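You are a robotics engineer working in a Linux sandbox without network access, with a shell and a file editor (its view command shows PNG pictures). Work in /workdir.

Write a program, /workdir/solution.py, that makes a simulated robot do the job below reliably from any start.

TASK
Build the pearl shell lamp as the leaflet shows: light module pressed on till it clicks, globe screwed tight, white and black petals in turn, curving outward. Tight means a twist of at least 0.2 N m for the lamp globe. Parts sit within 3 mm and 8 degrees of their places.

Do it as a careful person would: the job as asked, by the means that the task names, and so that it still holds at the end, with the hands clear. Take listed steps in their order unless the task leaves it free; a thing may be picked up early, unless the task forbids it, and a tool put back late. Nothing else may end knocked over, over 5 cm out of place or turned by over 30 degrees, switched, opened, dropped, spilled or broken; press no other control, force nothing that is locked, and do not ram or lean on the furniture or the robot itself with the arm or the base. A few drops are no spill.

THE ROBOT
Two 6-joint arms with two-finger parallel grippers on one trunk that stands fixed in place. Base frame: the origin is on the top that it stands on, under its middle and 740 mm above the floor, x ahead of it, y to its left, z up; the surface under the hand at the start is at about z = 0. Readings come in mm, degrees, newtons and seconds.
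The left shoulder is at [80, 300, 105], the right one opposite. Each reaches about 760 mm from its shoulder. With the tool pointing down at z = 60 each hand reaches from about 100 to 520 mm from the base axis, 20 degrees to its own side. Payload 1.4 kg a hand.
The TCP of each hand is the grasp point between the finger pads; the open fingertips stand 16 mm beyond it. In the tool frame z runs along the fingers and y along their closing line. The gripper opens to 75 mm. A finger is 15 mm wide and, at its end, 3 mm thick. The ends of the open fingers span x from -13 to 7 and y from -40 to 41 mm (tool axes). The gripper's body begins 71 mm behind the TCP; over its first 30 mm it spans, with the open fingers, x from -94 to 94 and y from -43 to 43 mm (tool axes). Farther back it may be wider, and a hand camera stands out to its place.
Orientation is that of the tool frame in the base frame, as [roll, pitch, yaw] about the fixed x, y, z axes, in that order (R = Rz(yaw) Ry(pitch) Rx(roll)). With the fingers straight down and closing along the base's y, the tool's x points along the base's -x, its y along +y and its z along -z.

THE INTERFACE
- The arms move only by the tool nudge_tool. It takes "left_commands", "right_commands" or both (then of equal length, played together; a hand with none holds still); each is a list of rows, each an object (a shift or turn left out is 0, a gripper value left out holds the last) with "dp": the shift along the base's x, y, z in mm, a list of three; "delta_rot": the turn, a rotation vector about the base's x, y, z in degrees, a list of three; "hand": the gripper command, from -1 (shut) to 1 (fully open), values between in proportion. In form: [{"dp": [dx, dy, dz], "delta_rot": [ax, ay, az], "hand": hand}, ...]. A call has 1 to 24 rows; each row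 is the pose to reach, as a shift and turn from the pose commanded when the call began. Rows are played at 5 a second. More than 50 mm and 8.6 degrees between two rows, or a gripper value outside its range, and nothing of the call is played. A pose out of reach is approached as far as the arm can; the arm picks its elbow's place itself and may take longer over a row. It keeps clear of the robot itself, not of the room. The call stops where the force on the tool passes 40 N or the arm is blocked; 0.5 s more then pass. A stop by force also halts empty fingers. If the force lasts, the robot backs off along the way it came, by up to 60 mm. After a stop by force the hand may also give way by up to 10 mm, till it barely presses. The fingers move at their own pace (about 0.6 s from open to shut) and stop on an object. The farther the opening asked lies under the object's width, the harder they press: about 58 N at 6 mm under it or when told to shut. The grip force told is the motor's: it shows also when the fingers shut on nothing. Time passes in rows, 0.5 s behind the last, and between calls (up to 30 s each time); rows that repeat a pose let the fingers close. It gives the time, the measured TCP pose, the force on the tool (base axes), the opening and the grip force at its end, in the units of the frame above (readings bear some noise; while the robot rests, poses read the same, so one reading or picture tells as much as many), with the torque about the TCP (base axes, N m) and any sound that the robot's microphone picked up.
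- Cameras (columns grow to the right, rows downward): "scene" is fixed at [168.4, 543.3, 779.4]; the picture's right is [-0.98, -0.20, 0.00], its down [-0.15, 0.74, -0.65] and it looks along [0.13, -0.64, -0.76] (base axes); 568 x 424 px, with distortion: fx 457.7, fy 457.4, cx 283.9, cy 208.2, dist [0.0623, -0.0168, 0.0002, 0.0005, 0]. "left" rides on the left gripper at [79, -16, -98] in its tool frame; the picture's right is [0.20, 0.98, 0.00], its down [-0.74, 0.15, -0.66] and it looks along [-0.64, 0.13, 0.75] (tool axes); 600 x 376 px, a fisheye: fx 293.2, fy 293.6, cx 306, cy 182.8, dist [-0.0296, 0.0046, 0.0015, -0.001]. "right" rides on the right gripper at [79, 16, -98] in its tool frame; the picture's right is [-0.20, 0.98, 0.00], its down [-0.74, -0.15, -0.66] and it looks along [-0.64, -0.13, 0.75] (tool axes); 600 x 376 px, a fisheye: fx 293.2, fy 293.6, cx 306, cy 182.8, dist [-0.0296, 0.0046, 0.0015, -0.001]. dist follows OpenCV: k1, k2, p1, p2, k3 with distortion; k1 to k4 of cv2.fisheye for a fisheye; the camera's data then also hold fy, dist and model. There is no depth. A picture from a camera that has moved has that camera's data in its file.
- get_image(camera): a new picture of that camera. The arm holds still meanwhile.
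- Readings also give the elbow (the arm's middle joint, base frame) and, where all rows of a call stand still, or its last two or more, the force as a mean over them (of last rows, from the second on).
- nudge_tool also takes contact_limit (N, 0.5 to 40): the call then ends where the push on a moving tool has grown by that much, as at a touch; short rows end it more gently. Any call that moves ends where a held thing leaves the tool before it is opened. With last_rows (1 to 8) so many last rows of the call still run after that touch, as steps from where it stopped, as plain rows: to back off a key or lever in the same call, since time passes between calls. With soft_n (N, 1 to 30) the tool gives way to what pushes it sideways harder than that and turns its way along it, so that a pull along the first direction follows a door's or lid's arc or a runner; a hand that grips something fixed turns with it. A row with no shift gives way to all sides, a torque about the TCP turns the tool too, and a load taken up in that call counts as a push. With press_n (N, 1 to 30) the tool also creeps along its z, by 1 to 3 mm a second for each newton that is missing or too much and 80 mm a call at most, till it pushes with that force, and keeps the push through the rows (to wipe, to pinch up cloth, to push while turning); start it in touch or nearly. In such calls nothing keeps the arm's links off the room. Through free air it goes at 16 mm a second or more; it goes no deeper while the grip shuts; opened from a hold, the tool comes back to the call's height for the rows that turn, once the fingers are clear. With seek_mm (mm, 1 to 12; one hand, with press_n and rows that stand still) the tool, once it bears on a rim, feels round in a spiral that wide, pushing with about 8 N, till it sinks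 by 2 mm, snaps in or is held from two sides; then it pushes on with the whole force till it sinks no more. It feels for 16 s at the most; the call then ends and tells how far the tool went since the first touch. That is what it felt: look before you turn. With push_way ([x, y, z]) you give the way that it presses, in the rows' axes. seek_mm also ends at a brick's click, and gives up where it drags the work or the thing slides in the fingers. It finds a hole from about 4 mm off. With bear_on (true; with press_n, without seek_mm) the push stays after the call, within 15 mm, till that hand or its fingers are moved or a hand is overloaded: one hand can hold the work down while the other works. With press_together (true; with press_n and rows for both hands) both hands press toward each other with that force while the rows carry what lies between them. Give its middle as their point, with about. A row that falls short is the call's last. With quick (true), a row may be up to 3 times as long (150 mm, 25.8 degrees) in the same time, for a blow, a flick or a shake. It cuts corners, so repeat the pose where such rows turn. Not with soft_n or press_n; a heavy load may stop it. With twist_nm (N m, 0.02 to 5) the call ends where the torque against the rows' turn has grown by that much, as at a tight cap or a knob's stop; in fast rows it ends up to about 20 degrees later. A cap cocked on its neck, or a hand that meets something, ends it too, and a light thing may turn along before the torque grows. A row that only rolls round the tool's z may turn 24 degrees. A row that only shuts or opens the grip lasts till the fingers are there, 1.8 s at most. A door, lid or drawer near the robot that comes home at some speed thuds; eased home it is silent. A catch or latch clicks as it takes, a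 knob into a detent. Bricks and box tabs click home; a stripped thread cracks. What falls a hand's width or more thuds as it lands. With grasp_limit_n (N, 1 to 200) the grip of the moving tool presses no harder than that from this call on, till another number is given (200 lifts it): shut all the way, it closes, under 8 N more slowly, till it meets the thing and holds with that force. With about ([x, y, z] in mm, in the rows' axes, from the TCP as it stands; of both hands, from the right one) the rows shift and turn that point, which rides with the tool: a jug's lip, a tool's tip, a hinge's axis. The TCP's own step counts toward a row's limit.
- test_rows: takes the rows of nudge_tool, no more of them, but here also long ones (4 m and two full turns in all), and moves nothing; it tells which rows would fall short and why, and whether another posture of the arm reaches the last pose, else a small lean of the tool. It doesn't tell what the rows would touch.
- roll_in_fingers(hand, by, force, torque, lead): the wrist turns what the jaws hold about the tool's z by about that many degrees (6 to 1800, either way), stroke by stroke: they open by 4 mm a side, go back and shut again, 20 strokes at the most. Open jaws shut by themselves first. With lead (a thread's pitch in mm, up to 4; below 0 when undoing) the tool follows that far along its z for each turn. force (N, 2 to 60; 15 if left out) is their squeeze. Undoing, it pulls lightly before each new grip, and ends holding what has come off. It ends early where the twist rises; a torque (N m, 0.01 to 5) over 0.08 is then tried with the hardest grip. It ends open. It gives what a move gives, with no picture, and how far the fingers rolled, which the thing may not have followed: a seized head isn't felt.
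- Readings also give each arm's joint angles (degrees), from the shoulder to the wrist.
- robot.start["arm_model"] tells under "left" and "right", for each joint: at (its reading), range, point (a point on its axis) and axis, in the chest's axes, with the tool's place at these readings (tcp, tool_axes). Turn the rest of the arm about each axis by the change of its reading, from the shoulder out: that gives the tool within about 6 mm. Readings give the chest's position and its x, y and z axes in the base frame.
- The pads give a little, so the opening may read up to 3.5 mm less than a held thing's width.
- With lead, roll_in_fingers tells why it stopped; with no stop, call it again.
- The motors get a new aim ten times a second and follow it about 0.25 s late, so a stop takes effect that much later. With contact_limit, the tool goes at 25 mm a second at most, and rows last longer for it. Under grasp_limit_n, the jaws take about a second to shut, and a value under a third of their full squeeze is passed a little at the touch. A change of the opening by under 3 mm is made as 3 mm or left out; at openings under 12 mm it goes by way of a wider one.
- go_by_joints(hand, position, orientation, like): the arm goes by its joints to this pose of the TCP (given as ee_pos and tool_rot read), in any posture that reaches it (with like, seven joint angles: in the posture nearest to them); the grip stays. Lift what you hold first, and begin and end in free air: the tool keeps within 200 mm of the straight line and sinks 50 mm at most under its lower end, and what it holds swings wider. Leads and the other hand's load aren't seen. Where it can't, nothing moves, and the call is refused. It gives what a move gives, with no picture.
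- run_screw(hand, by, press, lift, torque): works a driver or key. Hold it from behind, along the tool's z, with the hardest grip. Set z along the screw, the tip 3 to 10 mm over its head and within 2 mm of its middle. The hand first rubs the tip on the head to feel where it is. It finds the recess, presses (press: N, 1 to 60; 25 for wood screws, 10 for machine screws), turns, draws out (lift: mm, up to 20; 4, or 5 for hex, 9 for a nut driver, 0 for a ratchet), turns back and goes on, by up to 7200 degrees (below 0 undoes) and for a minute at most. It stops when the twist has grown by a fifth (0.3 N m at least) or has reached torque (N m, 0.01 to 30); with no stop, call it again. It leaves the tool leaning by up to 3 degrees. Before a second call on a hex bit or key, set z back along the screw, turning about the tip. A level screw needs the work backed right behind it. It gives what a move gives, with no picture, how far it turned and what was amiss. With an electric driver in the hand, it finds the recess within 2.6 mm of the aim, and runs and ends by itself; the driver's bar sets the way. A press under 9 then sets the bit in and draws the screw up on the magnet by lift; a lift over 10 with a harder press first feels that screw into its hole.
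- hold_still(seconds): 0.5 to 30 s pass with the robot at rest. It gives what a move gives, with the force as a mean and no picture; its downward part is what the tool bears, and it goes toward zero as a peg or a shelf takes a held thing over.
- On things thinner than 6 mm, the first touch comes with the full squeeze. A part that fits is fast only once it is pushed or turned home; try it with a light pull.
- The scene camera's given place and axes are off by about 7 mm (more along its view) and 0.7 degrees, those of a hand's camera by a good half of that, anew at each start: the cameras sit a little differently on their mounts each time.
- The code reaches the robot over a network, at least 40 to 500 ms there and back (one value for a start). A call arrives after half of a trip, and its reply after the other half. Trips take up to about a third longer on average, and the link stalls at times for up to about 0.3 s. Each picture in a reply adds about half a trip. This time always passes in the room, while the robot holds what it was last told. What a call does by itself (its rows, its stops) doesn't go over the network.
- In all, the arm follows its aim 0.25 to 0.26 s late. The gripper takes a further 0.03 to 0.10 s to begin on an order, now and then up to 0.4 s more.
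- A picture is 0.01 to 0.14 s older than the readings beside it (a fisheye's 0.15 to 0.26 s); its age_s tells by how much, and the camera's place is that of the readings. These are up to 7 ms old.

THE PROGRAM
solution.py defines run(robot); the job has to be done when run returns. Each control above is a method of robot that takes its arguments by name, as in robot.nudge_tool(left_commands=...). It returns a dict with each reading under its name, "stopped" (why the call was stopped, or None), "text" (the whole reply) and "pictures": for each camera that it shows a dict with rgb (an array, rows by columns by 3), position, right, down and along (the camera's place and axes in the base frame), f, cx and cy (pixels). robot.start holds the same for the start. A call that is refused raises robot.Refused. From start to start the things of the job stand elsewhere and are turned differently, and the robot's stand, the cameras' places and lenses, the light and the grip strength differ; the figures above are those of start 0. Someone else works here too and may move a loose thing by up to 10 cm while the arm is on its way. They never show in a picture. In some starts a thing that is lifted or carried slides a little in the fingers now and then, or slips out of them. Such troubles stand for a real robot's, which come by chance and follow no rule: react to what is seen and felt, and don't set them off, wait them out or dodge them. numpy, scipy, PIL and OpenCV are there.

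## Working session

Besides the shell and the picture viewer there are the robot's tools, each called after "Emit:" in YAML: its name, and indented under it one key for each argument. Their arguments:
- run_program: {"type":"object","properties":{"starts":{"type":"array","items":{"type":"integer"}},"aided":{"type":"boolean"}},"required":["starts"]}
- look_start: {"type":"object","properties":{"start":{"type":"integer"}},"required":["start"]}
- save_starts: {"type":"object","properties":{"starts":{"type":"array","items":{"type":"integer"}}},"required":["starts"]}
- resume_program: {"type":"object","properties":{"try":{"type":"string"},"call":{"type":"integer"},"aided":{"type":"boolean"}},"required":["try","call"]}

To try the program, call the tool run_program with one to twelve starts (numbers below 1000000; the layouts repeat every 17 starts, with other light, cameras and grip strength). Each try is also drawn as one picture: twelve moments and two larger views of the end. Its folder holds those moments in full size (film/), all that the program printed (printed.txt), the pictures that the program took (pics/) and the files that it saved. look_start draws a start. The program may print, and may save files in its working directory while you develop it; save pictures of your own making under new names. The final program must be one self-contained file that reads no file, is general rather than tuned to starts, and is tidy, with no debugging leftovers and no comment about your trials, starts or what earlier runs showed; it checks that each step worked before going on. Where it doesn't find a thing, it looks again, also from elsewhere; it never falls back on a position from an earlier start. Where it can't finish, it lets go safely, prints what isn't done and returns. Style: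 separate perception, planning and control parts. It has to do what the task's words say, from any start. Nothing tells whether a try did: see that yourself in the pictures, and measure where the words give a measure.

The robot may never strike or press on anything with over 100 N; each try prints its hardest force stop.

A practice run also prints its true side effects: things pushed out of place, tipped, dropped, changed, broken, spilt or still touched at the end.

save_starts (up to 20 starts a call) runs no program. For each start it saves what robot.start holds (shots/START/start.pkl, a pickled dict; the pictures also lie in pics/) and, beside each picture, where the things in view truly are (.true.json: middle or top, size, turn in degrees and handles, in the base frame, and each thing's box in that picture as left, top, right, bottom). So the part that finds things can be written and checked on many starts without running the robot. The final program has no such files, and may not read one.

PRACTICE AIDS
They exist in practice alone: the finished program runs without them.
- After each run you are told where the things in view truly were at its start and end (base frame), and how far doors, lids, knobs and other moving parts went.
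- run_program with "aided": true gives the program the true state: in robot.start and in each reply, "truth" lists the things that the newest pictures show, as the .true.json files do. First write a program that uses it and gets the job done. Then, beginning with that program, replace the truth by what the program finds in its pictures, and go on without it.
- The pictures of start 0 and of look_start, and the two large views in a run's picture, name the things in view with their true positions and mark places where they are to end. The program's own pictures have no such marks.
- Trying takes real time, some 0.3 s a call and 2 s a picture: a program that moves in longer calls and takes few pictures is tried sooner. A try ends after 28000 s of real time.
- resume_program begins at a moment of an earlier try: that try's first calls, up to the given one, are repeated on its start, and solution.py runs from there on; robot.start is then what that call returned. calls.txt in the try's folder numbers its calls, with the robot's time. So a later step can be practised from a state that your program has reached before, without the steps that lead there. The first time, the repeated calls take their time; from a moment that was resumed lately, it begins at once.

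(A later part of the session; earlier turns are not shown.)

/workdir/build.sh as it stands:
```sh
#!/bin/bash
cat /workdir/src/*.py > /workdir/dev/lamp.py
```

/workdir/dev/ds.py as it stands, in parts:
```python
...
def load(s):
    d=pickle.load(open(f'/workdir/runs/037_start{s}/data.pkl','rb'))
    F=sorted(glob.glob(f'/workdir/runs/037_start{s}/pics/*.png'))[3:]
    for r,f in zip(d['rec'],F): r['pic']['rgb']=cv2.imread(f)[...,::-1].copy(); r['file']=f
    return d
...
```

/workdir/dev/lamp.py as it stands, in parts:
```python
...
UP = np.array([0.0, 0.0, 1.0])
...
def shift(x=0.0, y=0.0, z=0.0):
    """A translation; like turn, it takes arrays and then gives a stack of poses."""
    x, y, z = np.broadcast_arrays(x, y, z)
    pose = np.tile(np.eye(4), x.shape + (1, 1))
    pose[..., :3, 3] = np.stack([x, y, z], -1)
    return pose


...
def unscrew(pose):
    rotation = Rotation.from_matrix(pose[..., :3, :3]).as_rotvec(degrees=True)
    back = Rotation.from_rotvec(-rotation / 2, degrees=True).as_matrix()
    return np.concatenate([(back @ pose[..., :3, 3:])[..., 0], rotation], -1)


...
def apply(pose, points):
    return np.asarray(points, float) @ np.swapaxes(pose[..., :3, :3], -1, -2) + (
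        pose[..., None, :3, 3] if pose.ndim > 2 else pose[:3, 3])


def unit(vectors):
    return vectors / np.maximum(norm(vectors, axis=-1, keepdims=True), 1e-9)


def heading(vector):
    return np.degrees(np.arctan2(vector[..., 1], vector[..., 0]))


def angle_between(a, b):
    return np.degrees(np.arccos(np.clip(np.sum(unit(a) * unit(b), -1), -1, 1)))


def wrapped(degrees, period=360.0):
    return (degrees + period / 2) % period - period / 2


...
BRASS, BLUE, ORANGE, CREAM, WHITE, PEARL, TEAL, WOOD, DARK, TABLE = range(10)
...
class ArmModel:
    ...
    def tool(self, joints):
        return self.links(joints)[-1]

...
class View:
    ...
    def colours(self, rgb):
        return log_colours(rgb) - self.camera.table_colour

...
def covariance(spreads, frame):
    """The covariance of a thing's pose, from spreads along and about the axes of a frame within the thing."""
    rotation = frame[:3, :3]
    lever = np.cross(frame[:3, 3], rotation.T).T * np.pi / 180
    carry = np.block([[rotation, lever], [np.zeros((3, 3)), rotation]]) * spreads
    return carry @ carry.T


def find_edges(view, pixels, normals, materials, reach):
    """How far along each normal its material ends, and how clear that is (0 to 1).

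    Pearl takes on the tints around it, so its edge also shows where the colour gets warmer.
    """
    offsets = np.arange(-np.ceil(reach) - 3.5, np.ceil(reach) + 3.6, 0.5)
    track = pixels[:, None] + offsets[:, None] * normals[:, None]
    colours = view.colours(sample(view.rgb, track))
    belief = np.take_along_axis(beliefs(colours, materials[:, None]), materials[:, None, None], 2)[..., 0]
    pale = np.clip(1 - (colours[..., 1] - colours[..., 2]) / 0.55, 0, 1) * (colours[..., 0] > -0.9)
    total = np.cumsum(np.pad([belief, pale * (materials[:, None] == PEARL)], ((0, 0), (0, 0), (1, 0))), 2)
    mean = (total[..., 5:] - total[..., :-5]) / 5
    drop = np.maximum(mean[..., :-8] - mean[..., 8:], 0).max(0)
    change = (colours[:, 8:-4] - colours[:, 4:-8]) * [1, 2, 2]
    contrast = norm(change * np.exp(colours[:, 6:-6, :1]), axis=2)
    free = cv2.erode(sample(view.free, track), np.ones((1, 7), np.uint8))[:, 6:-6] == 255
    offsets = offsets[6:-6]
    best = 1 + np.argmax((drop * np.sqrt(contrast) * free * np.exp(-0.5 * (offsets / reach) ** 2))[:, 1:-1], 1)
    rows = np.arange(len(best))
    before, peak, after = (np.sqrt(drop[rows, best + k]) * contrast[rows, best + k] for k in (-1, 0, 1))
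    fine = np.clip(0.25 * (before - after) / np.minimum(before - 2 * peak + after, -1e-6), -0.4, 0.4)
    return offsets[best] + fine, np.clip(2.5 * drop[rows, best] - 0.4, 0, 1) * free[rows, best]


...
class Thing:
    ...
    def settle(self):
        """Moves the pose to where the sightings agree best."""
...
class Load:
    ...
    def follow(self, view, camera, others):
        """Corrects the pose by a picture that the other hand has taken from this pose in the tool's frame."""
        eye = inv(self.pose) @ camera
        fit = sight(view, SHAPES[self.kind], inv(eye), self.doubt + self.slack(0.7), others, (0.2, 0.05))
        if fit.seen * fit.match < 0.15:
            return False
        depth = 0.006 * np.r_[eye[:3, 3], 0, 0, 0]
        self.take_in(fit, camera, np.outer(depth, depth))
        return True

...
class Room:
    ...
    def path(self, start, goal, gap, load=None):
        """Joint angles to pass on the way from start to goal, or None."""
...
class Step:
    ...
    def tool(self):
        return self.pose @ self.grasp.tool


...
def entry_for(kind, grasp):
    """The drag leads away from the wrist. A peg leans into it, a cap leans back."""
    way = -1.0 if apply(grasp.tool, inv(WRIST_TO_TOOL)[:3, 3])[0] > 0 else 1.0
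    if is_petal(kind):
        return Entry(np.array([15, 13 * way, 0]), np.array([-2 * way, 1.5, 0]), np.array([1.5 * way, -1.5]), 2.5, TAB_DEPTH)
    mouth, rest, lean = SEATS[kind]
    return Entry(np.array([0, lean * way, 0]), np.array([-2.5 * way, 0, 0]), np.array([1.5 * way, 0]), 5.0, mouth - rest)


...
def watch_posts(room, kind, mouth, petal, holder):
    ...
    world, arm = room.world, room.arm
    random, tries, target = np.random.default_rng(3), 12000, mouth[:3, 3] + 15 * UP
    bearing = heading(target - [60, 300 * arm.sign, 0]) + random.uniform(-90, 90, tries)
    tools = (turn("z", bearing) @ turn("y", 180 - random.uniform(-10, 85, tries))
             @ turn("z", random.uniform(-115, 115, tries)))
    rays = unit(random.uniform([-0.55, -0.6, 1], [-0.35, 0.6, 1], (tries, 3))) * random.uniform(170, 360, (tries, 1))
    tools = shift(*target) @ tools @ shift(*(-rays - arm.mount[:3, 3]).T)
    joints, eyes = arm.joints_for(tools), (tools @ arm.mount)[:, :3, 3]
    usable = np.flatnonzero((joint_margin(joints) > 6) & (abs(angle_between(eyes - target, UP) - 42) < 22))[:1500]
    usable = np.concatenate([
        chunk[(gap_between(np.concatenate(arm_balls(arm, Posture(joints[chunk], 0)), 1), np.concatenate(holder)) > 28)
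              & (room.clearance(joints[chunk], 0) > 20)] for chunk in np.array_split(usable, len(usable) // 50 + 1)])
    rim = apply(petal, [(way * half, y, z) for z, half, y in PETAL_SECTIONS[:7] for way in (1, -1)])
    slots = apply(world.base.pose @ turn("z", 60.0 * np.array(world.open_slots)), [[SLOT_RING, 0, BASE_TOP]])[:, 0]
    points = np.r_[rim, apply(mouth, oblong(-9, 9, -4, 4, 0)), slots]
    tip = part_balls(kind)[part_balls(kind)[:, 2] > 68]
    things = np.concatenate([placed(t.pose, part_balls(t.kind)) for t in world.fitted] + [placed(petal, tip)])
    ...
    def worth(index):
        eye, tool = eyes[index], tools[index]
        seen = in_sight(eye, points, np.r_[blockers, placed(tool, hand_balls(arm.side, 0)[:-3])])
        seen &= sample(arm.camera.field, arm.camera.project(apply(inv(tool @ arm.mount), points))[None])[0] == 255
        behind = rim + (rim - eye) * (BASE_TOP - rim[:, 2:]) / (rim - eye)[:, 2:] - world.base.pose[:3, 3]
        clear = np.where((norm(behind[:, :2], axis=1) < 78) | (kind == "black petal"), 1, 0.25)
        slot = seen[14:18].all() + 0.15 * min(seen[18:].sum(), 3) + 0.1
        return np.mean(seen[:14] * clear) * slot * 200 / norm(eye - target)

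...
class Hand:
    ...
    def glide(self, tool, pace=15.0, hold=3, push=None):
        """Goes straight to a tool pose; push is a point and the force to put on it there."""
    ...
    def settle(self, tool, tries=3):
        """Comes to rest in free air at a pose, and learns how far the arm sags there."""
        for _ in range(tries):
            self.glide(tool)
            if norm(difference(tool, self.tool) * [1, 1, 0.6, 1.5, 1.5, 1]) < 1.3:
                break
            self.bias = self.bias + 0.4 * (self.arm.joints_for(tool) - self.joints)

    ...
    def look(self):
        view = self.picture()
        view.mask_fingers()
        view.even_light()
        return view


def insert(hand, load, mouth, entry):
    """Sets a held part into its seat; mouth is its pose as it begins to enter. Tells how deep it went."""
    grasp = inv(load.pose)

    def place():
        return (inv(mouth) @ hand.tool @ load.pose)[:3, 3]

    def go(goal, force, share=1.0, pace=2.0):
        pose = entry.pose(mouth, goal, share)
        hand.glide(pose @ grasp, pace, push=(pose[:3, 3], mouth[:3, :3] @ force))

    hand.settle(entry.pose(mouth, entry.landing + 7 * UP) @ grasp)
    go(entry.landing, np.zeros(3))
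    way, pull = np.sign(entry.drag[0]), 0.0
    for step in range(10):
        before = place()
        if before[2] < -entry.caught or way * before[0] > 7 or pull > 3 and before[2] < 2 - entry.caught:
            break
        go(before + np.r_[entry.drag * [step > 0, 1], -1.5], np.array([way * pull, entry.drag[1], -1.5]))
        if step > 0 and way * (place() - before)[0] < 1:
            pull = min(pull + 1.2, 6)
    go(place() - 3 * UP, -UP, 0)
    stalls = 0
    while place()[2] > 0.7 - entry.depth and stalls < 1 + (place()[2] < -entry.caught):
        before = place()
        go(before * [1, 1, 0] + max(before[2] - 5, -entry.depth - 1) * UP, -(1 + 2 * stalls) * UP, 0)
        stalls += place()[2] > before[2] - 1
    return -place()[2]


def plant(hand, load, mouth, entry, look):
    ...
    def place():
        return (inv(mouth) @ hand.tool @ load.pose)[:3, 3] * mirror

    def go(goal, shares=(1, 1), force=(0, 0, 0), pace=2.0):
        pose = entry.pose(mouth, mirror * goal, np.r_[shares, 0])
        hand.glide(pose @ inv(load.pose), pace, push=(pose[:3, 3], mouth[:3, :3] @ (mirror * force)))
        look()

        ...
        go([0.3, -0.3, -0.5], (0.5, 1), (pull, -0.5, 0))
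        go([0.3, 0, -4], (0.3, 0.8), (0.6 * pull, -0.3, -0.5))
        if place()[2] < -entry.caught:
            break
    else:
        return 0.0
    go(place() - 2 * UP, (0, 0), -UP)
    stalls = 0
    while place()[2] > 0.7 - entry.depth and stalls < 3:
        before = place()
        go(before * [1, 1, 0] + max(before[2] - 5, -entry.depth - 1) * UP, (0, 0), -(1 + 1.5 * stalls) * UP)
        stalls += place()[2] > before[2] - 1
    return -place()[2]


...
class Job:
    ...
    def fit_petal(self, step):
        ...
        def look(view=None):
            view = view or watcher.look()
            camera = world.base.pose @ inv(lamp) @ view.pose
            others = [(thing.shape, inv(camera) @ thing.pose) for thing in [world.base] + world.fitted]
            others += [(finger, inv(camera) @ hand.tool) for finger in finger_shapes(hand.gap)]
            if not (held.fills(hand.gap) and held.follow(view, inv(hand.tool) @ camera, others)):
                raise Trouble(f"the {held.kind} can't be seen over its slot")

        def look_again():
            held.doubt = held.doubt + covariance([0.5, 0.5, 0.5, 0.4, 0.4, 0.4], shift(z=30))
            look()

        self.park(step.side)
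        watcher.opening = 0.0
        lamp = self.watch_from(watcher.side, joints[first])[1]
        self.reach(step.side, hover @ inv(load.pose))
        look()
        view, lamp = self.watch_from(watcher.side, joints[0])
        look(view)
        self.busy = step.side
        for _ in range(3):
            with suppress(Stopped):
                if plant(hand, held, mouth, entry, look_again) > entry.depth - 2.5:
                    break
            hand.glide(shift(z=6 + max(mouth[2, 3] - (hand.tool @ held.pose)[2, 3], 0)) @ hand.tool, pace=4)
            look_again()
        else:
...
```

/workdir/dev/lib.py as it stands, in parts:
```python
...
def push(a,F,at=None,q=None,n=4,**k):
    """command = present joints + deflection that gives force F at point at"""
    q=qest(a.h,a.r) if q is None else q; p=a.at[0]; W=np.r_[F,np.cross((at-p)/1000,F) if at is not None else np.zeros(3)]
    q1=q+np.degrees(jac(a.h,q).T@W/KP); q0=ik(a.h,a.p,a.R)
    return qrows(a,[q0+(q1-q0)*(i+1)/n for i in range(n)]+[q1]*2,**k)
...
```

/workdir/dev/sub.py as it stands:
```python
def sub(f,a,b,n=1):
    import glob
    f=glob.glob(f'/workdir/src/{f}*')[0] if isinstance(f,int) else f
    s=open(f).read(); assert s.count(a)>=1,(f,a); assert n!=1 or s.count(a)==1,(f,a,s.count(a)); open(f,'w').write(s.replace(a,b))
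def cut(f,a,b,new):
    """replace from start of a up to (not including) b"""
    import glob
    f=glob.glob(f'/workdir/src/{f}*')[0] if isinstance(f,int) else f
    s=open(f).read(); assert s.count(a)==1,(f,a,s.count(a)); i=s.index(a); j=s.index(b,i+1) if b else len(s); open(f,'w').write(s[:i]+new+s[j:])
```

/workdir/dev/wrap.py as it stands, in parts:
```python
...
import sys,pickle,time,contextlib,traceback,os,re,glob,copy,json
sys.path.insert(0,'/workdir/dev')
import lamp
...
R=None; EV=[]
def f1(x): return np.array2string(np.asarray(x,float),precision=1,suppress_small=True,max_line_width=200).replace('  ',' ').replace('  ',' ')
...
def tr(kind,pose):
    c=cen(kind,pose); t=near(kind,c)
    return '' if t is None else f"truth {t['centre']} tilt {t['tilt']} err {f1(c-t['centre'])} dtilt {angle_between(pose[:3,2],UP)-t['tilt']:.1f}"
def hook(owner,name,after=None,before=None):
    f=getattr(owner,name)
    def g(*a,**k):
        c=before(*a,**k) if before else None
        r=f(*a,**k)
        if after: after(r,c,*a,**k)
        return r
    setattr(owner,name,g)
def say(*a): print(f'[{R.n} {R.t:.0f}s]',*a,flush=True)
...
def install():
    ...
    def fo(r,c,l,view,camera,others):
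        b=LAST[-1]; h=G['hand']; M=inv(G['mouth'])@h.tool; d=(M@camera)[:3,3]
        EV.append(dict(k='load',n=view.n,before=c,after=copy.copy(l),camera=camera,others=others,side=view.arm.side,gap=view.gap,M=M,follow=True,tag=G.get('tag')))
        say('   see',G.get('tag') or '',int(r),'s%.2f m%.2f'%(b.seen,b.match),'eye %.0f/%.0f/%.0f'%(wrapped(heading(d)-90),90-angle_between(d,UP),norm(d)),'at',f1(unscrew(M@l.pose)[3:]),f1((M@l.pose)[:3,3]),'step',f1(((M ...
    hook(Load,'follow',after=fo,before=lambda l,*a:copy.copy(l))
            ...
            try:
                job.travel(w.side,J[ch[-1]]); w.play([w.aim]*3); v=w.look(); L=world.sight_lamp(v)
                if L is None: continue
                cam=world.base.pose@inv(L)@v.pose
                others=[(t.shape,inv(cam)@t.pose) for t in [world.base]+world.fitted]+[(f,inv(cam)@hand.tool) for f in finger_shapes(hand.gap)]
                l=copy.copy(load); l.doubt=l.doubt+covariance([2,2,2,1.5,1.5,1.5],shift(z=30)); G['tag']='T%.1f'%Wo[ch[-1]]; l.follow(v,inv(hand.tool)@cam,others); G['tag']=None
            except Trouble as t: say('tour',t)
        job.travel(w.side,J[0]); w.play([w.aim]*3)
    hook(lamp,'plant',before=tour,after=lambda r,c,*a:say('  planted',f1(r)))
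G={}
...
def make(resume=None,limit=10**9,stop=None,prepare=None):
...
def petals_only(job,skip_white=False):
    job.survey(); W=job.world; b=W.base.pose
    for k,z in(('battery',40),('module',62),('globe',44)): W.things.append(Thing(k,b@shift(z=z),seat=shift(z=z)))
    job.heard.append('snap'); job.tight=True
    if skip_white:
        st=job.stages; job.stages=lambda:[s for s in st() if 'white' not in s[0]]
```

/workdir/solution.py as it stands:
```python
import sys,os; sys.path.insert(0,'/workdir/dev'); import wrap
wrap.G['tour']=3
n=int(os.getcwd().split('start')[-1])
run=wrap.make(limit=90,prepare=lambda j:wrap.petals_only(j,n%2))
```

```bash
cd /workdir; cat > /tmp/e1.py <<'E'
import sys; sys.path.insert(0,'/workdir/dev')
from sub import *
cut(20,'''    pale = np.clip(1 -''','''    mean = (total[...''','''    bright, warm = colours[..., 0], colours[..., 1] - colours[..., 2]
    shiny = (np.clip(1 - warm / 0.55, 0, 1) * (bright > -0.9) * (materials[:, None] == PEARL)
             + np.clip(np.minimum(-0.7 - 2.5 * bright, 3 - 3 * warm), 0, 1) * (materials[:, None] == TEAL))
    total = np.cumsum(np.pad([belief, shiny], ((0, 0), (0, 0), (1, 0))), 2)
''')
sub(20,'''Pearl takes on the tints around it, so its edge also shows where the colour gets warmer.''','''Petals mirror what is around them, so a white one also ends where it gets warmer, a black one where it gets lighter.''')
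sub(25,'depth = 0.006 *','depth = 0.03 *')
sub(35,'(abs(angle_between(eyes - target, UP) - 42) < 22)','(abs(angle_between(eyes - target, UP) - 48) < 22)')
sub(35,'''        return np.mean(seen[:14] * clear) * slot * 200 / norm(eye - target)''','''        _, facing, along = unit(eye - target) @ petal[:3, :3]
        return (np.mean(seen[:14] * clear) * slot * (1 - along ** 2) * min(0.2 + 2 * abs(facing), 1)
                * 200 / norm(eye - target))''')
sub(35,'''clear = np.where((norm(behind[:, :2], axis=1) < 78) | (kind == "black petal"), 1, 0.25)''','''clear = np.where((norm(behind[:, :2], axis=1) < 78) | (kind == "black petal"), 1, 0.5)''')
sub(35,'''np.array([15, 13 * way, 0]), np.array([-2 * way, 1.5, 0]), np.array([1.5 * way, -1.5]), 2.5''','''np.array([13, 12 * way, 0]), np.array([-2.5 * way, 2.2, 0]), np.array([1.5 * way, -1.5]), 2.5''')
cut(40,'''    def go(goal, shares=(1, 1)''','''    stalls = 0
    while place()[2] > 0.7 - entry.depth and stalls < 3''','''    def go(goal, force=(0, 0, 0), share=1.0):
        pose = entry.pose(mouth, mirror * goal, share)
        hand.glide(pose @ inv(load.pose), 2.0, push=(pose[:3, 3], mouth[:3, :3] @ (mirror * force)))
        look()

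    landing = entry.landing * mirror
    for _ in range(3):
        hand.settle(entry.pose(mouth, entry.landing + 6 * UP) @ inv(load.pose), tries=2)
        look()
        if norm(place() - landing - 6 * UP) < 2:
            break
    for low in (0.5, -1.5):
        go(landing + low * UP)
        if place()[2] < 2.2:
            break
    pull = np.array([0, 1.5])
    for step in range(9):
        before = place()
        if before[2] < -entry.caught:
            break
        if before[0] > 3 or before[1] < -2.5:
            return 0.0
        at_wall = before[1] < 0.8 and step > 0
        go(before + [1.5 * at_wall, -1.5, -1.5 + at_wall * (step % 2)], (pull[0], -pull[1], -1.2))
        if at_wall:
            pull = np.array([min(pull[0] + 1.2 * (place()[0] < before[0] + 1), 3.6), 1.0])
        elif place()[1] > before[1] - 0.7:
            pull[1] = min(pull[1] + 1, 3.5)
    go(place() - 3 * UP, -UP, 0)
''')
sub(40,'''    while place()[2] > 0.7 - entry.depth and stalls < 3:
        before = place()
        go(before * [1, 1, 0] + max(before[2] - 5, -entry.depth - 1) * UP, (0, 0), -(1 + 1.5 * stalls) * UP)
''','''    while place()[2] > 0.7 - entry.depth and stalls < 1 + 2 * (place()[2] < -1.5):
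        before = place()
        go(before * [1, 1, 0] + max(before[2] - 5, -entry.depth - 1) * UP, -(1 + 1.5 * stalls) * UP, 0)
''')
sub(50,'''        look()
        view, lamp = self.watch_from''','''        look()
        hand.settle(shift(z=4) @ low @ inv(held.pose), tries=2)
        look_again()
        view, lamp = self.watch_from''')
sub(50,'covariance([0.5, 0.5, 0.5, 0.4, 0.4, 0.4], shift(z=30))','covariance([0.5, 0.5, 0.5, 0.3, 0.3, 0.3], shift(z=30))')
W='/workdir/dev/wrap.py'
sub(W,"""say('   see',G.get('tag') or '',int(r),'s%.2f m%.2f'%(b.seen,b.match),'eye %.0f/%.0f/%.0f'%(wrapped(heading(d)-90),90-angle_between(d,UP),norm(d)),'at',f1(unscrew(M@l.pose)[3:]),f1((M@l.pose)[:3,3]),'step',f1(((M@l.pose)-(M@c.pose))[:3,3]),'sd',f1(np.sqrt(np.diag(l.doubt))[:3]),'err',tr(l.kind,h.tool@l.pose).split('err')[-1],'F',f1(R.last[h.side+'_ft_force']))""",
"""eye='%.0f/%.0f/%.0f'%(wrapped(heading(d)-90),90-angle_between(d,UP),norm(d)); new=norm(d-G.get('d',0))>5; G['d']=d; i1=lambda x:','.join('%.0f'%v for v in x); d1=lambda x:','.join('%.1f'%v for v in x)
        say(G.get('tag') or '','' if r else 'MISS','m%.0f'%(100*b.match),'eye '+eye+' s%.2f'%b.seen if new else '',G.pop('cmd',''),'at',d1((M@l.pose)[:3,3]),'r',i1(unscrew(M@l.pose)[3:]),'st',d1(((M@l.pose)-(M@c.pose))[:3,3]),'Fz %.0f'%R.last[h.side+'_ft_force'][2],'err'+tr(l.kind,h.tool@l.pose).split('err')[-1] if new else '')""")
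sub(W,"""    hook(lamp,'plant',before""","""    def gl0(h,tool,pace=15.,hold=3,push=None):
        if push and 'mouth' in G: G['cmd']='go '+','.join('%.1f'%v for v in apply(inv(G['mouth']),push[0]))+' F '+','.join('%.1f'%v for v in G['mouth'][:3,:3].T@push[1])
    hook(Hand,'glide',before=gl0)
    hook(lamp,'plant',before""")
E
python3 /tmp/e1.py; ./build.sh; cd dev; python3 fol.py 3.5 046_start139:78,88,91,95 
```

```text
(no output)
```

View /workdir/view/a.png

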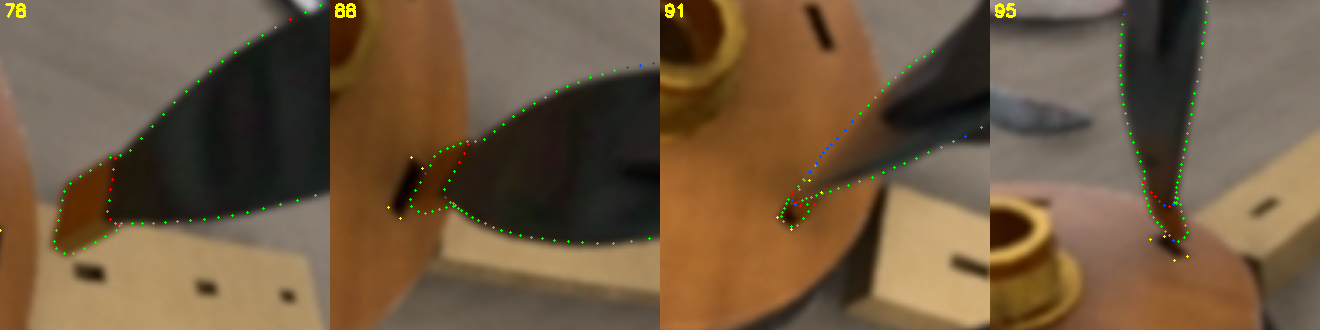

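```bash
cd /workdir; cat > solution.py <<'E'
import sys,os; sys.path.insert(0,'/workdir/dev'); import wrap
n=int(os.getcwd().split('start')[-1])
run=wrap.make(limit=270,prepare=lambda j:wrap.petals_only(j,n%2))
E
```

```text
(no output)
```

Emit:
run_program:
  starts: [136,138,139,142,143,144,149,150]
  aided: true

```text
start 136: the program ran to its end; ended at 437 s after 291 calls; force stops 0; side effects: none; picture: runs/047_start136/film.png
truly, at the start (base frame, mm): lamp base middle [367.0, -104.0, 31.0], turned 72.0 degrees; lamp battery middle [443.0, 154.0, 20.0], turned 60.0 degrees; white shell petal middle [363.0, 251.0, 10.0], turned -106.0 degrees; white shell petal middle [109.0, -126.0, 10.0], turned -64.0 degrees; white shell petal middle [218.0, -172.0, 10.0], turned 132.0 degrees; black shell petal middle [319.0, -391.0, 10.0], turned -175.0 degrees; black shell petal middle [340.0, -273.0, 16.0], turned 16.0 degrees; black shell petal middle [311.0, -527.0, 2.0], turned -172.0 degrees; light module middle [174.0, -485.0, 12.0], turned 45.0 degrees; lamp globe middle [180.0, -343.0, 29.0], turned 123.0 degrees; leaflet middle [657.0, -65.0, 133.0], turned -95.0 degrees; polished half shell middle [670.0, -550.0, 6.0], turned -90.0 degrees
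truly, at the end (base frame, mm): lamp base middle [367.0, -103.0, 31.0], turned 72.0 degrees; lamp battery middle [443.0, 154.0, 20.0], turned 60.0 degrees; white shell petal middle [417.0, -160.0, 74.0], turned -138.0 degrees; white shell petal middle [391.0, -32.0, 74.0], turned -18.0 degrees; white shell petal middle [218.0, -172.0, 10.0], turned 132.0 degrees; black shell petal middle [319.0, -391.0, 10.0], turned -175.0 degrees; black shell petal middle [340.0, -273.0, 16.0], turned 16.0 degrees; black shell petal middle [311.0, -527.0, 2.0], turned -172.0 degrees; light module middle [174.0, -485.0, 12.0], turned 45.0 degrees; lamp globe middle [180.0, -343.0, 29.0], turned 123.0 degrees; leaflet middle [657.0, -65.0, 133.0], turned -95.0 degrees
1 troubles; [291 437s] stopped by harness | [291 437s] END cpu 35

start 138: the program ran to its end; ended at 471 s after 271 calls; force stops 0; side effects: petal white1 is still touched; picture: runs/047_start138/film.png
truly, at the start (base frame, mm): lamp base middle [170.0, -78.0, 31.0], turned 109.0 degrees; lamp battery middle [288.0, 86.0, 20.0], turned -152.0 degrees; white shell petal middle [157.0, 103.0, 10.0], turned -142.0 degrees; white shell petal middle [420.0, 133.0, 15.0], turned -103.0 degrees; white shell petal middle [431.0, 244.0, 10.0], turned -157.0 degrees; black shell petal middle [363.0, -466.0, 16.0], turned 180.0 degrees; black shell petal middle [213.0, -324.0, 10.0], turned 155.0 degrees; black shell petal middle [482.0, -205.0, 10.0], turned 71.0 degrees; light module middle [411.0, -174.0, 12.0], turned 37.0 degrees; lamp globe middle [341.0, -69.0, 29.0], turned 88.0 degrees; leaflet middle [597.0, 82.0, 133.0], turned -86.0 degrees; polished half shell middle [670.0,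 -450.0, 6.0], turned -90.0 degrees; polished half shell middle [610.0, -600.0, 6.0], turned -20.0 degrees
truly, at the end (base frame, mm): lamp base middle [170.0, -78.0, 31.0], turned 109.0 degrees; lamp battery middle [288.0, 86.0, 20.0], turned -152.0 degrees; white shell petal middle [225.0, 489.0, 263.0], turned 50.0 degrees; white shell petal middle [420.0, 133.0, 15.0], turned -103.0 degrees; white shell petal middle [431.0, 244.0, 10.0], turned -157.0 degrees; black shell petal middle [363.0, -466.0, 16.0], turned 180.0 degrees; black shell petal middle [213.0, -324.0, 10.0], turned 155.0 degrees; black shell petal middle [482.0, -205.0, 10.0], turned 71.0 degrees; light module middle [411.0, -174.0, 12.0], turned 37.0 degrees; lamp globe middle [341.0, -69.0, 29.0], turned 88.0 degrees
23 troubles; Not done: fitting white petal 1, fitting white petal 2, fitting white petal 3, fitting black petal 1, fitting black petal 2, fitting black petal 3 | [271 471s] END cpu 50

start 139: the program ran to its end; ended at 499 s after 305 calls; force stops 0; side effects: petal black1 is still touched; picture: runs/047_start139/film.png
truly, at the start (base frame, mm): lamp base middle [376.0, -18.0, 31.0], turned 4.0 degrees; lamp battery middle [275.0, 309.0, 20.0], turned -56.0 degrees; white shell petal middle [173.0, 113.0, 10.0], turned 23.0 degrees; white shell petal middle [325.0, 158.0, 10.0], turned 136.0 degrees; white shell petal middle [448.0, 161.0, 10.0], turned -171.0 degrees; black shell petal middle [547.0, -194.0, 10.0], turned -87.0 degrees; black shell petal middle [208.0, -101.0, 10.0], turned -85.0 degrees; black shell petal middle [93.0, -99.0, 10.0], turned 96.0 degrees; light module middle [565.0, -113.0, 12.0], turned -103.0 degrees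; lamp globe middle [241.0, -251.0, 29.0], turned -159.0 degrees; leaflet middle [634.0, 198.0, 133.0], turned -83.0 degrees; polished half shell middle [670.0, -350.0, 6.0], turned -90.0 degrees; polished half shell middle [610.0, -500.0, 6.0], turned -20.0 degrees
truly, at the end (base frame, mm): lamp base middle [376.0, -18.0, 31.0], turned 4.0 degrees; lamp battery middle [275.0, 309.0, 20.0], turned -56.0 degrees; white shell petal middle [173.0, 113.0, 10.0], turned 23.0 degrees; white shell petal middle [325.0, 158.0, 10.0], turned 136.0 degrees; white shell petal middle [448.0, 161.0, 10.0], turned -171.0 degrees; black shell petal middle [336.0, 38.0, 108.0], turned 35.0 degrees; black shell petal middle [343.0, -86.0, 74.0], turned 154.0 degrees; black shell petal middle [451.0, -12.0, 74.0], turned -86.0 degrees; light module middle [565.0, -113.0, 12.0], turned -103.0 degrees; lamp globe middle [241.0, -251.0, 29.0], turned -159.0 degrees; leaflet middle [634.0, 198.0, 133.0], turned -83.0 degrees
2 troubles; [305 499s] stopped by harness | [305 499s] END cpu 50

start 142: the program ran to its end; ended at 468 s after 280 calls; force stops 0; side effects: petal white3 is still touched; picture: runs/047_start142/film.png
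truly, at the start (base frame, mm): lamp base middle [417.0, 17.0, 31.0], turned -11.0 degrees; lamp battery middle [496.0, 235.0, 20.0], turned -177.0 degrees; white shell petal middle [272.0, 51.0, 10.0], turned 145.0 degrees; white shell petal middle [280.0, 396.0, 10.0], turned 78.0 degrees; white shell petal middle [115.0, -17.0, 10.0], turned -120.0 degrees; black shell petal middle [351.0, -267.0, 16.0], turned 96.0 degrees; black shell petal middle [313.0, -446.0, 10.0], turned 14.0 degrees; black shell petal middle [296.0, -278.0, 10.0], turned -48.0 degrees; light module middle [72.0, -132.0, 12.0], turned 130.0 degrees; lamp globe middle [231.0, -76.0, 29.0], turned 98.0 degrees; leaflet middle [650.0, 80.0, 133.0], turned -95.0 degrees; polished half shell middle [670.0, -450.0, 6.0], turned -90.0 degrees; polished half shell middle [610.0, -600.0, 6.0], turned -20.0 degrees
truly, at the end (base frame, mm): lamp base middle [417.0, 16.0, 31.0], turned -11.0 degrees; lamp battery middle [496.0, 235.0, 20.0], turned -177.0 degrees; white shell petal middle [368.0, -41.0, 74.0], turned 139.0 degrees; white shell petal middle [280.0, 396.0, 10.0], turned 78.0 degrees; white shell petal middle [396.0, 80.0, 107.0], turned 17.0 degrees; black shell petal middle [351.0, -267.0, 16.0], turned 96.0 degrees; black shell petal middle [313.0, -446.0, 10.0], turned 14.0 degrees; black shell petal middle [296.0, -278.0, 10.0], turned -48.0 degrees; light module middle [72.0, -132.0, 12.0], turned 130.0 degrees; lamp globe middle [231.0, -76.0, 29.0], turned 98.0 degrees; leaflet middle [650.0, 80.0, 133.0], turned -95.0 degrees
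3 troubles; [280 468s] stopped by harness | [280 468s] END cpu 38

start 143: the program ran to its end; ended at 375 s after 272 calls; force stops 0; side effects: petal black3 is still touched; picture: runs/047_start143/film.png
truly, at the start (base frame, mm): lamp base middle [160.0, 23.0, 31.0], turned -81.0 degrees; lamp battery middle [504.0, -32.0, 20.0], turned 177.0 degrees; white shell petal middle [466.0, 162.0, 10.0], turned 104.0 degrees; white shell petal middle [462.0, 302.0, 10.0], turned 4.0 degrees; white shell petal middle [337.0, -2.0, 10.0], turned 28.0 degrees; black shell petal middle [322.0, -127.0, 10.0], turned -170.0 degrees; black shell petal middle [433.0, -186.0, 10.0], turned -121.0 degrees; black shell petal middle [515.0, -443.0, 10.0], turned 92.0 degrees; light module middle [321.0, 120.0, 12.0], turned -67.0 degrees; lamp globe middle [479.0, 51.0, 29.0], turned 112.0 degrees; leaflet middle [658.0, 116.0, 133.0], turned -86.0 degrees; polished half shell middle [670.0, -400.0, 6.0], turned -90.0 degrees; polished half shell middle [610.0, -550.0, 6.0], turned -20.0 degrees
truly, at the end (base frame, mm): lamp base middle [160.0, 23.0, 31.0], turned -81.0 degrees; lamp battery middle [504.0, -32.0, 20.0], turned 177.0 degrees; white shell petal middle [466.0, 162.0, 10.0], turned 104.0 degrees; white shell petal middle [462.0, 302.0, 10.0], turned 4.0 degrees; white shell petal middle [337.0, -2.0, 10.0], turned 28.0 degrees; black shell petal middle [322.0, -127.0, 10.0], turned -170.0 degrees; black shell petal middle [90.0, 49.0, 74.0], turned 69.0 degrees; black shell petal middle [215.0, 58.0, 114.0], turned -54.0 degrees; light module middle [321.0, 120.0, 12.0], turned -67.0 degrees; lamp globe middle [479.0, 51.0,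 29.0], turned 112.0 degrees; leaflet middle [658.0, 116.0, 133.0], turned -86.0 degrees
1 troubles; [272 375s] stopped by harness | [272 375s] END cpu 35

start 144: the program ran to its end; ended at 435 s after 320 calls; force stops 0; side effects: petal white3 is still touched; picture: runs/047_start144/film.png
truly, at the start (base frame, mm): lamp base middle [390.0, 248.0, 31.0], turned 105.0 degrees; lamp battery middle [147.0, 341.0, 20.0], turned 97.0 degrees; white shell petal middle [182.0, 490.0, 10.0], turned -16.0 degrees; white shell petal middle [352.0, 467.0, 16.0], turned -73.0 degrees; white shell petal middle [326.0, 391.0, 10.0], turned -93.0 degrees; black shell petal middle [480.0, -91.0, 10.0], turned -46.0 degrees; black shell petal middle [453.0, 40.0, 10.0], turned 47.0 degrees; black shell petal middle [255.0, -27.0, 10.0], turned -33.0 degrees; light module middle [77.0, 84.0, 12.0], turned 75.0 degrees; lamp globe middle [191.0, 158.0, 29.0], turned -133.0 degrees; leaflet middle [616.0, 333.0, 133.0], turned -89.0 degrees; polished half shell middle [610.0, -300.0, 6.0], turned -20.0 degrees; polished half shell middle [670.0, -150.0, 6.0], turned -90.0 degrees
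truly, at the end (base frame, mm): lamp base middle [390.0, 249.0, 31.0], turned 105.0 degrees; lamp battery middle [147.0, 341.0, 20.0], turned 97.0 degrees; white shell petal middle [318.0, 269.0, 74.0], turned 75.0 degrees; white shell petal middle [352.0, 467.0, 16.0], turned -73.0 degrees; white shell petal middle [405.0, 181.0, 112.0], turned -168.0 degrees; black shell petal middle [480.0, -91.0, 10.0], turned -46.0 degrees; black shell petal middle [453.0, 40.0, 10.0], turned 47.0 degrees; light module middle [77.0, 84.0, 12.0], turned 75.0 degrees; lamp globe middle [191.0, 158.0, 29.0], turned -133.0 degrees; leaflet middle [616.0, 333.0, 133.0], turned -89.0 degrees; polished half shell middle [670.0, -150.0, 6.0], turned -90.0 degrees
3 troubles; [320 434s] stopped by harness | [320 434s] END cpu 40

start 149: the program ran to its end; ended at 466 s after 263 calls; force stops 0; side effects: none; picture: runs/047_start149/film.png
truly, at the start (base frame, mm): lamp base middle [305.0, 54.0, 31.0], turned 174.0 degrees; lamp battery middle [284.0, 215.0, 20.0], turned 153.0 degrees; white shell petal middle [224.0, 383.0, 10.0], turned -22.0 degrees; white shell petal middle [424.0, 452.0, 10.0], turned -48.0 degrees; white shell petal middle [402.0, 309.0, 10.0], turned 171.0 degrees; black shell petal middle [461.0, -212.0, 10.0], turned 29.0 degrees; black shell petal middle [319.0, -314.0, 10.0], turned -163.0 degrees; black shell petal middle [317.0, -126.0, 10.0], turned -12.0 degrees; light module middle [199.0, -139.0, 12.0], turned 4.0 degrees; lamp globe middle [127.0, 92.0, 29.0], turned 127.0 degrees; leaflet middle [632.0, 174.0, 133.0], turned -86.0 degrees; polished half shell middle [670.0, -350.0, 6.0], turned -90.0 degrees;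 polished half shell middle [610.0, -500.0, 6.0], turned -20.0 degrees
truly, at the end (base frame, mm): lamp base middle [305.0, 54.0, 31.0], turned 174.0 degrees; lamp battery middle [284.0, 215.0, 20.0], turned 153.0 degrees; white shell petal middle [224.0, 383.0, 10.0], turned -22.0 degrees; white shell petal middle [424.0, 452.0, 10.0], turned -48.0 degrees; white shell petal middle [402.0, 309.0, 10.0], turned 171.0 degrees; black shell petal middle [336.0, -14.0, 74.0], turned -156.0 degrees; black shell petal middle [230.0, 61.0, 74.0], turned 84.0 degrees; black shell petal middle [349.0, 115.0, 74.0], turned -36.0 degrees; light module middle [199.0, -139.0, 12.0], turned 4.0 degrees; lamp globe middle [127.0, 92.0, 29.0], turned 127.0 degrees
0 troubles; The lamp is built. | [263 466s] END cpu 42

start 150: the program ran to its end; ended at 487 s after 281 calls; force stops 0; side effects: petal black3 is still touched; picture: runs/047_start150/film.png
truly, at the start (base frame, mm): lamp base middle [377.0, -178.0, 31.0], turned 82.0 degrees; lamp battery middle [212.0, 132.0, 20.0], turned 53.0 degrees; white shell petal middle [219.0, -105.0, 10.0], turned 29.0 degrees; white shell petal middle [133.0, -64.0, 10.0], turned -13.0 degrees; white shell petal middle [422.0, 20.0, 10.0], turned 174.0 degrees; black shell petal middle [309.0, -513.0, 10.0], turned 29.0 degrees; black shell petal middle [417.0, -481.0, 10.0], turned 151.0 degrees; black shell petal middle [202.0, -332.0, 10.0], turned -76.0 degrees; light module middle [249.0, 45.0, 12.0], turned 29.0 degrees; lamp globe middle [185.0, -214.0, 29.0], turned 43.0 degrees; leaflet middle [618.0, 63.0, 133.0], turned -83.0 degrees; polished half shell middle [670.0, -550.0, 6.0], turned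 -90.0 degrees
truly, at the end (base frame, mm): lamp base middle [377.0, -178.0, 31.0], turned 82.0 degrees; lamp battery middle [212.0, 132.0, 20.0], turned 53.0 degrees; white shell petal middle [317.0, -132.0, 74.0], turned 52.0 degrees; white shell petal middle [447.0, -150.0, 74.0], turned -68.0 degrees; white shell petal middle [366.0, -252.0, 74.0], turned 172.0 degrees; black shell petal middle [309.0, -513.0, 10.0], turned 29.0 degrees; black shell petal middle [417.0, -481.0, 10.0], turned 151.0 degrees; black shell petal middle [203.0, -332.0, 56.0], turned -75.0 degrees; light module middle [249.0, 45.0, 12.0], turned 29.0 degrees; lamp globe middle [185.0, -214.0, 29.0], turned 43.0 degrees
0 troubles; [281 487s] stopped by harness | [281 487s] END cpu 40
```

```bash
cd /workdir; for s in 136 138 139 142 143 144 149 150; do echo "== $s"; grep -h "FITP\|planted\|Trying\|fitted" runs/047_start$s/out.txt | sed -E 's/truth \[[^]]*\] //' | cut -c1-130 | uniq -f2 | awk '{if($0~/planted/) printf " P%s", $NF; else printf "\n%s", $0}' | head -16; echo; done
```

```text
== 136

[69 136s] FITP left cost 1.3 [385.3 -48. 26. ] az 72 down 37.7 P0.
Trying again: the white petal has not gone in well.
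[130 212s] FITP left cost 1.8 [385.3 -48. 26. ] az 72 down 37.7 P0. P13.6
[188 286s]   fitted white petal [ 0.8 -0.1 1.4 -1.9 -2.6 -0.2] seen 0.83 m 0.74 tilt 4 err [-1.5 -3.2 1. ] dtilt -3.8
[217 337s] FITP right cost 1.3 [ 407.2 -149.6 25.8] az -48 down 37.9 P-0.4 P14.4
[291 437s]   fitted white petal [-0.2 -0.4 0.9 -2.5 1.1 -0.1] seen 0.83 m 0.83 tilt 4 err [-0.5 0.3 0.7] dtilt -3.8
== 138

[69 129s] FITP left cost 1.2 [152.1 -22. 26.1] az 109 down 29.7
Trying again: the left arm stopped: out of reach.
[79 149s] FITP left cost 3.0 [152.1 -22. 26.1] az 109 down 29.7
Trying again: the left arm stopped: out of reach.
[88 164s] FITP left cost 4.7 [152.1 -22. 26.1] az 109 down 29.7
Trying again: the left arm stopped: out of reach.
[97 179s] FITP left cost 6.3 [152.1 -22. 26.1] az 109 down 29.7
Trying again: the left arm stopped: out of reach.
[106 194s] FITP left cost 8.1 [152.1 -22. 26.1] az 109 down 29.7
Trying again: the left arm stopped: out of reach.
[115 208s] FITP left cost 9.9 [152.1 -22. 26.1] az 109 down 29.7
Trying again: the left arm stopped: out of reach.
[124 223s] FITP left cost 11.6 [152.1 -22. 26.1] az 109 down 29.7
Trying again: the left arm stopped: out of reach.
[133 238s] FITP left cost 13.1 [152.1 -22. 26.1] az 109 down 29.7

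== 139

[70 139s] FITP right cost 0.8 [352. -72.3 26. ] az -116 down 25.2 P14.6
[122 210s]   fitted black petal [ 0.1 -0.5 1.1 -2.4 -0.8 0.4] seen 0.84 m 0.91 tilt 4 err [3.2 1.5 1. ] dtilt -3.9
Trying again: the right arm stopped: out of reach.
[169 303s] FITP left cost 2.2 [437.8 -13.7 25.8] az 4 down 63.6 P15.3
[212 363s]   fitted black petal [-1.2 -1.6 1. -4.6 0.8 1.6] seen 0.84 m 0.83 tilt 4 err [ 0.4 -0.7 0.8] dtilt -3.9
[244 425s] FITP left cost 1.0 [344.2 31.3 26. ] az 124 down 28.5 P0.
Trying again: the black petal has not gone in well.
== 142

[71 149s] FITP right cost 1.0 [380. -28.2 25.9] az -131 down 24.6
Trying again: the left arm stopped: out of reach.
[85 180s] FITP right cost 1.0 [380. -28.2 25.9] az -131 down 24.6 P13.3
[121 237s]   fitted white petal [-1.1 0. 0.7 -1.3 -0.6 -0.4] seen 0.85 m 0.76 tilt 4 err [3.2 1.7 0.9] dtilt -3.9
[152 298s] FITP left cost 0.9 [399.8 73.8 25.9] az 109 down 24.8
Trying again: the lamp had to be looked for.
[161 318s] FITP left cost 0.8 [397.6 72.8 26. ] az 109 down 24.9 P11. P-2. P-2.4
Trying again: the white petal has not gone in well.
== 143

[69 124s] FITP left cost 2.4 [106.4 44.6 26.2] az 159 down 62.3 P0. P14.8
[150 216s]   fitted black petal [ 2.2 -0.4 -0.6 -2.1 -2.5 -0.7] seen 0.86 m 0.80 tilt 4 err [ 3.8 -0.6 1.3] dtilt -3.9
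[180 274s] FITP left cost 1.0 [208.9 61.5 26.1] az 39 down 27.6 P1.2 P2.5 P0.
Trying again: the black petal has not gone in well.
== 144

[69 126s] FITP right cost 3.0 [334.7 264.1 26. ] az 164 down 63.5 P0.
Trying again: the white petal has not gone in well.
[135 200s] FITP right cost 3.2 [334.7 264.1 26. ] az 164 down 63.5 P13.6
[195 270s]   fitted white petal [-1.2 0.1 0.6 -1.2 0.6 1.1] seen 0.83 m 0.89 tilt 4 err [ 3.7 -0.3 1. ] dtilt -4.0
Trying again: the left arm stopped: stopped in row 5 (left hand): the held thing left the tool; the commanded pose is now the meas
[242 351s] FITP right cost 8.5 [407.1 189.5 25.9] az -76 down 63.5 P0. P2.6
Trying again: the white petal has not gone in well.
== 149

[68 144s] FITP left cost 1.2 [340.8 101. 25.9] az 55 down 38.9 P14.3
[116 215s]   fitted black petal [ 0.4 0.4 0.8 -2.2 -0.6 0.9] seen 0.83 m 0.92 tilt 4 err [-0.2 -3. 0.9] dtilt -3.8
[144 269s] FITP left cost 0.9 [246.4 57.5 26.2] az 175 down 25.2 P13.7
[190 334s]   fitted black petal [ 0.6 -0.5 0.5 -2.4 1. -0.3] seen 0.85 m 0.75 tilt 4 err [ 3.2 -2.3 1.3] dtilt -3.8
[221 396s] FITP right cost 1.4 [331.3 -2.5 25.9] az -65 down 25.6 P14.7
[261 456s]   fitted black petal [-0.2 -0.3 0.6 -2.1 -0.8 1.4] seen 0.83 m 0.89 tilt 4 err [ 1.1 -0.8 0.9] dtilt -3.8
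== 150

[69 144s] FITP left cost 3.2 [ 433.4 -157.2 25.8] az 22 down 61.1 P13.7
[119 219s]   fitted white petal [-0.6 -0.3 2.5 -1.7 -0.9 1.4] seen 0.83 m 0.65 tilt 4 err [-1. -2.2 0.8] dtilt -3.9
[148 272s] FITP right cost 0.9 [ 330.6 -142.1 26.1] az 142 down 28. P13.6
[187 330s]   fitted white petal [-0.5 -0.4 0.4 -1.2 0.1 0.9] seen 0.83 m 0.72 tilt 4 err [ 3.1 -1.8 1.1] dtilt -3.9
[218 392s] FITP right cost 1.3 [ 368.9 -238.7 25.9] az -98 down 29.3 P13.9
[268 461s]   fitted white petal [-0.3 0.1 1.2 -1.9 1.5 0. ] seen 0.85 m 0.76 tilt 4 err [ 1.1 -0.1 0.9] dtilt -3.9
```

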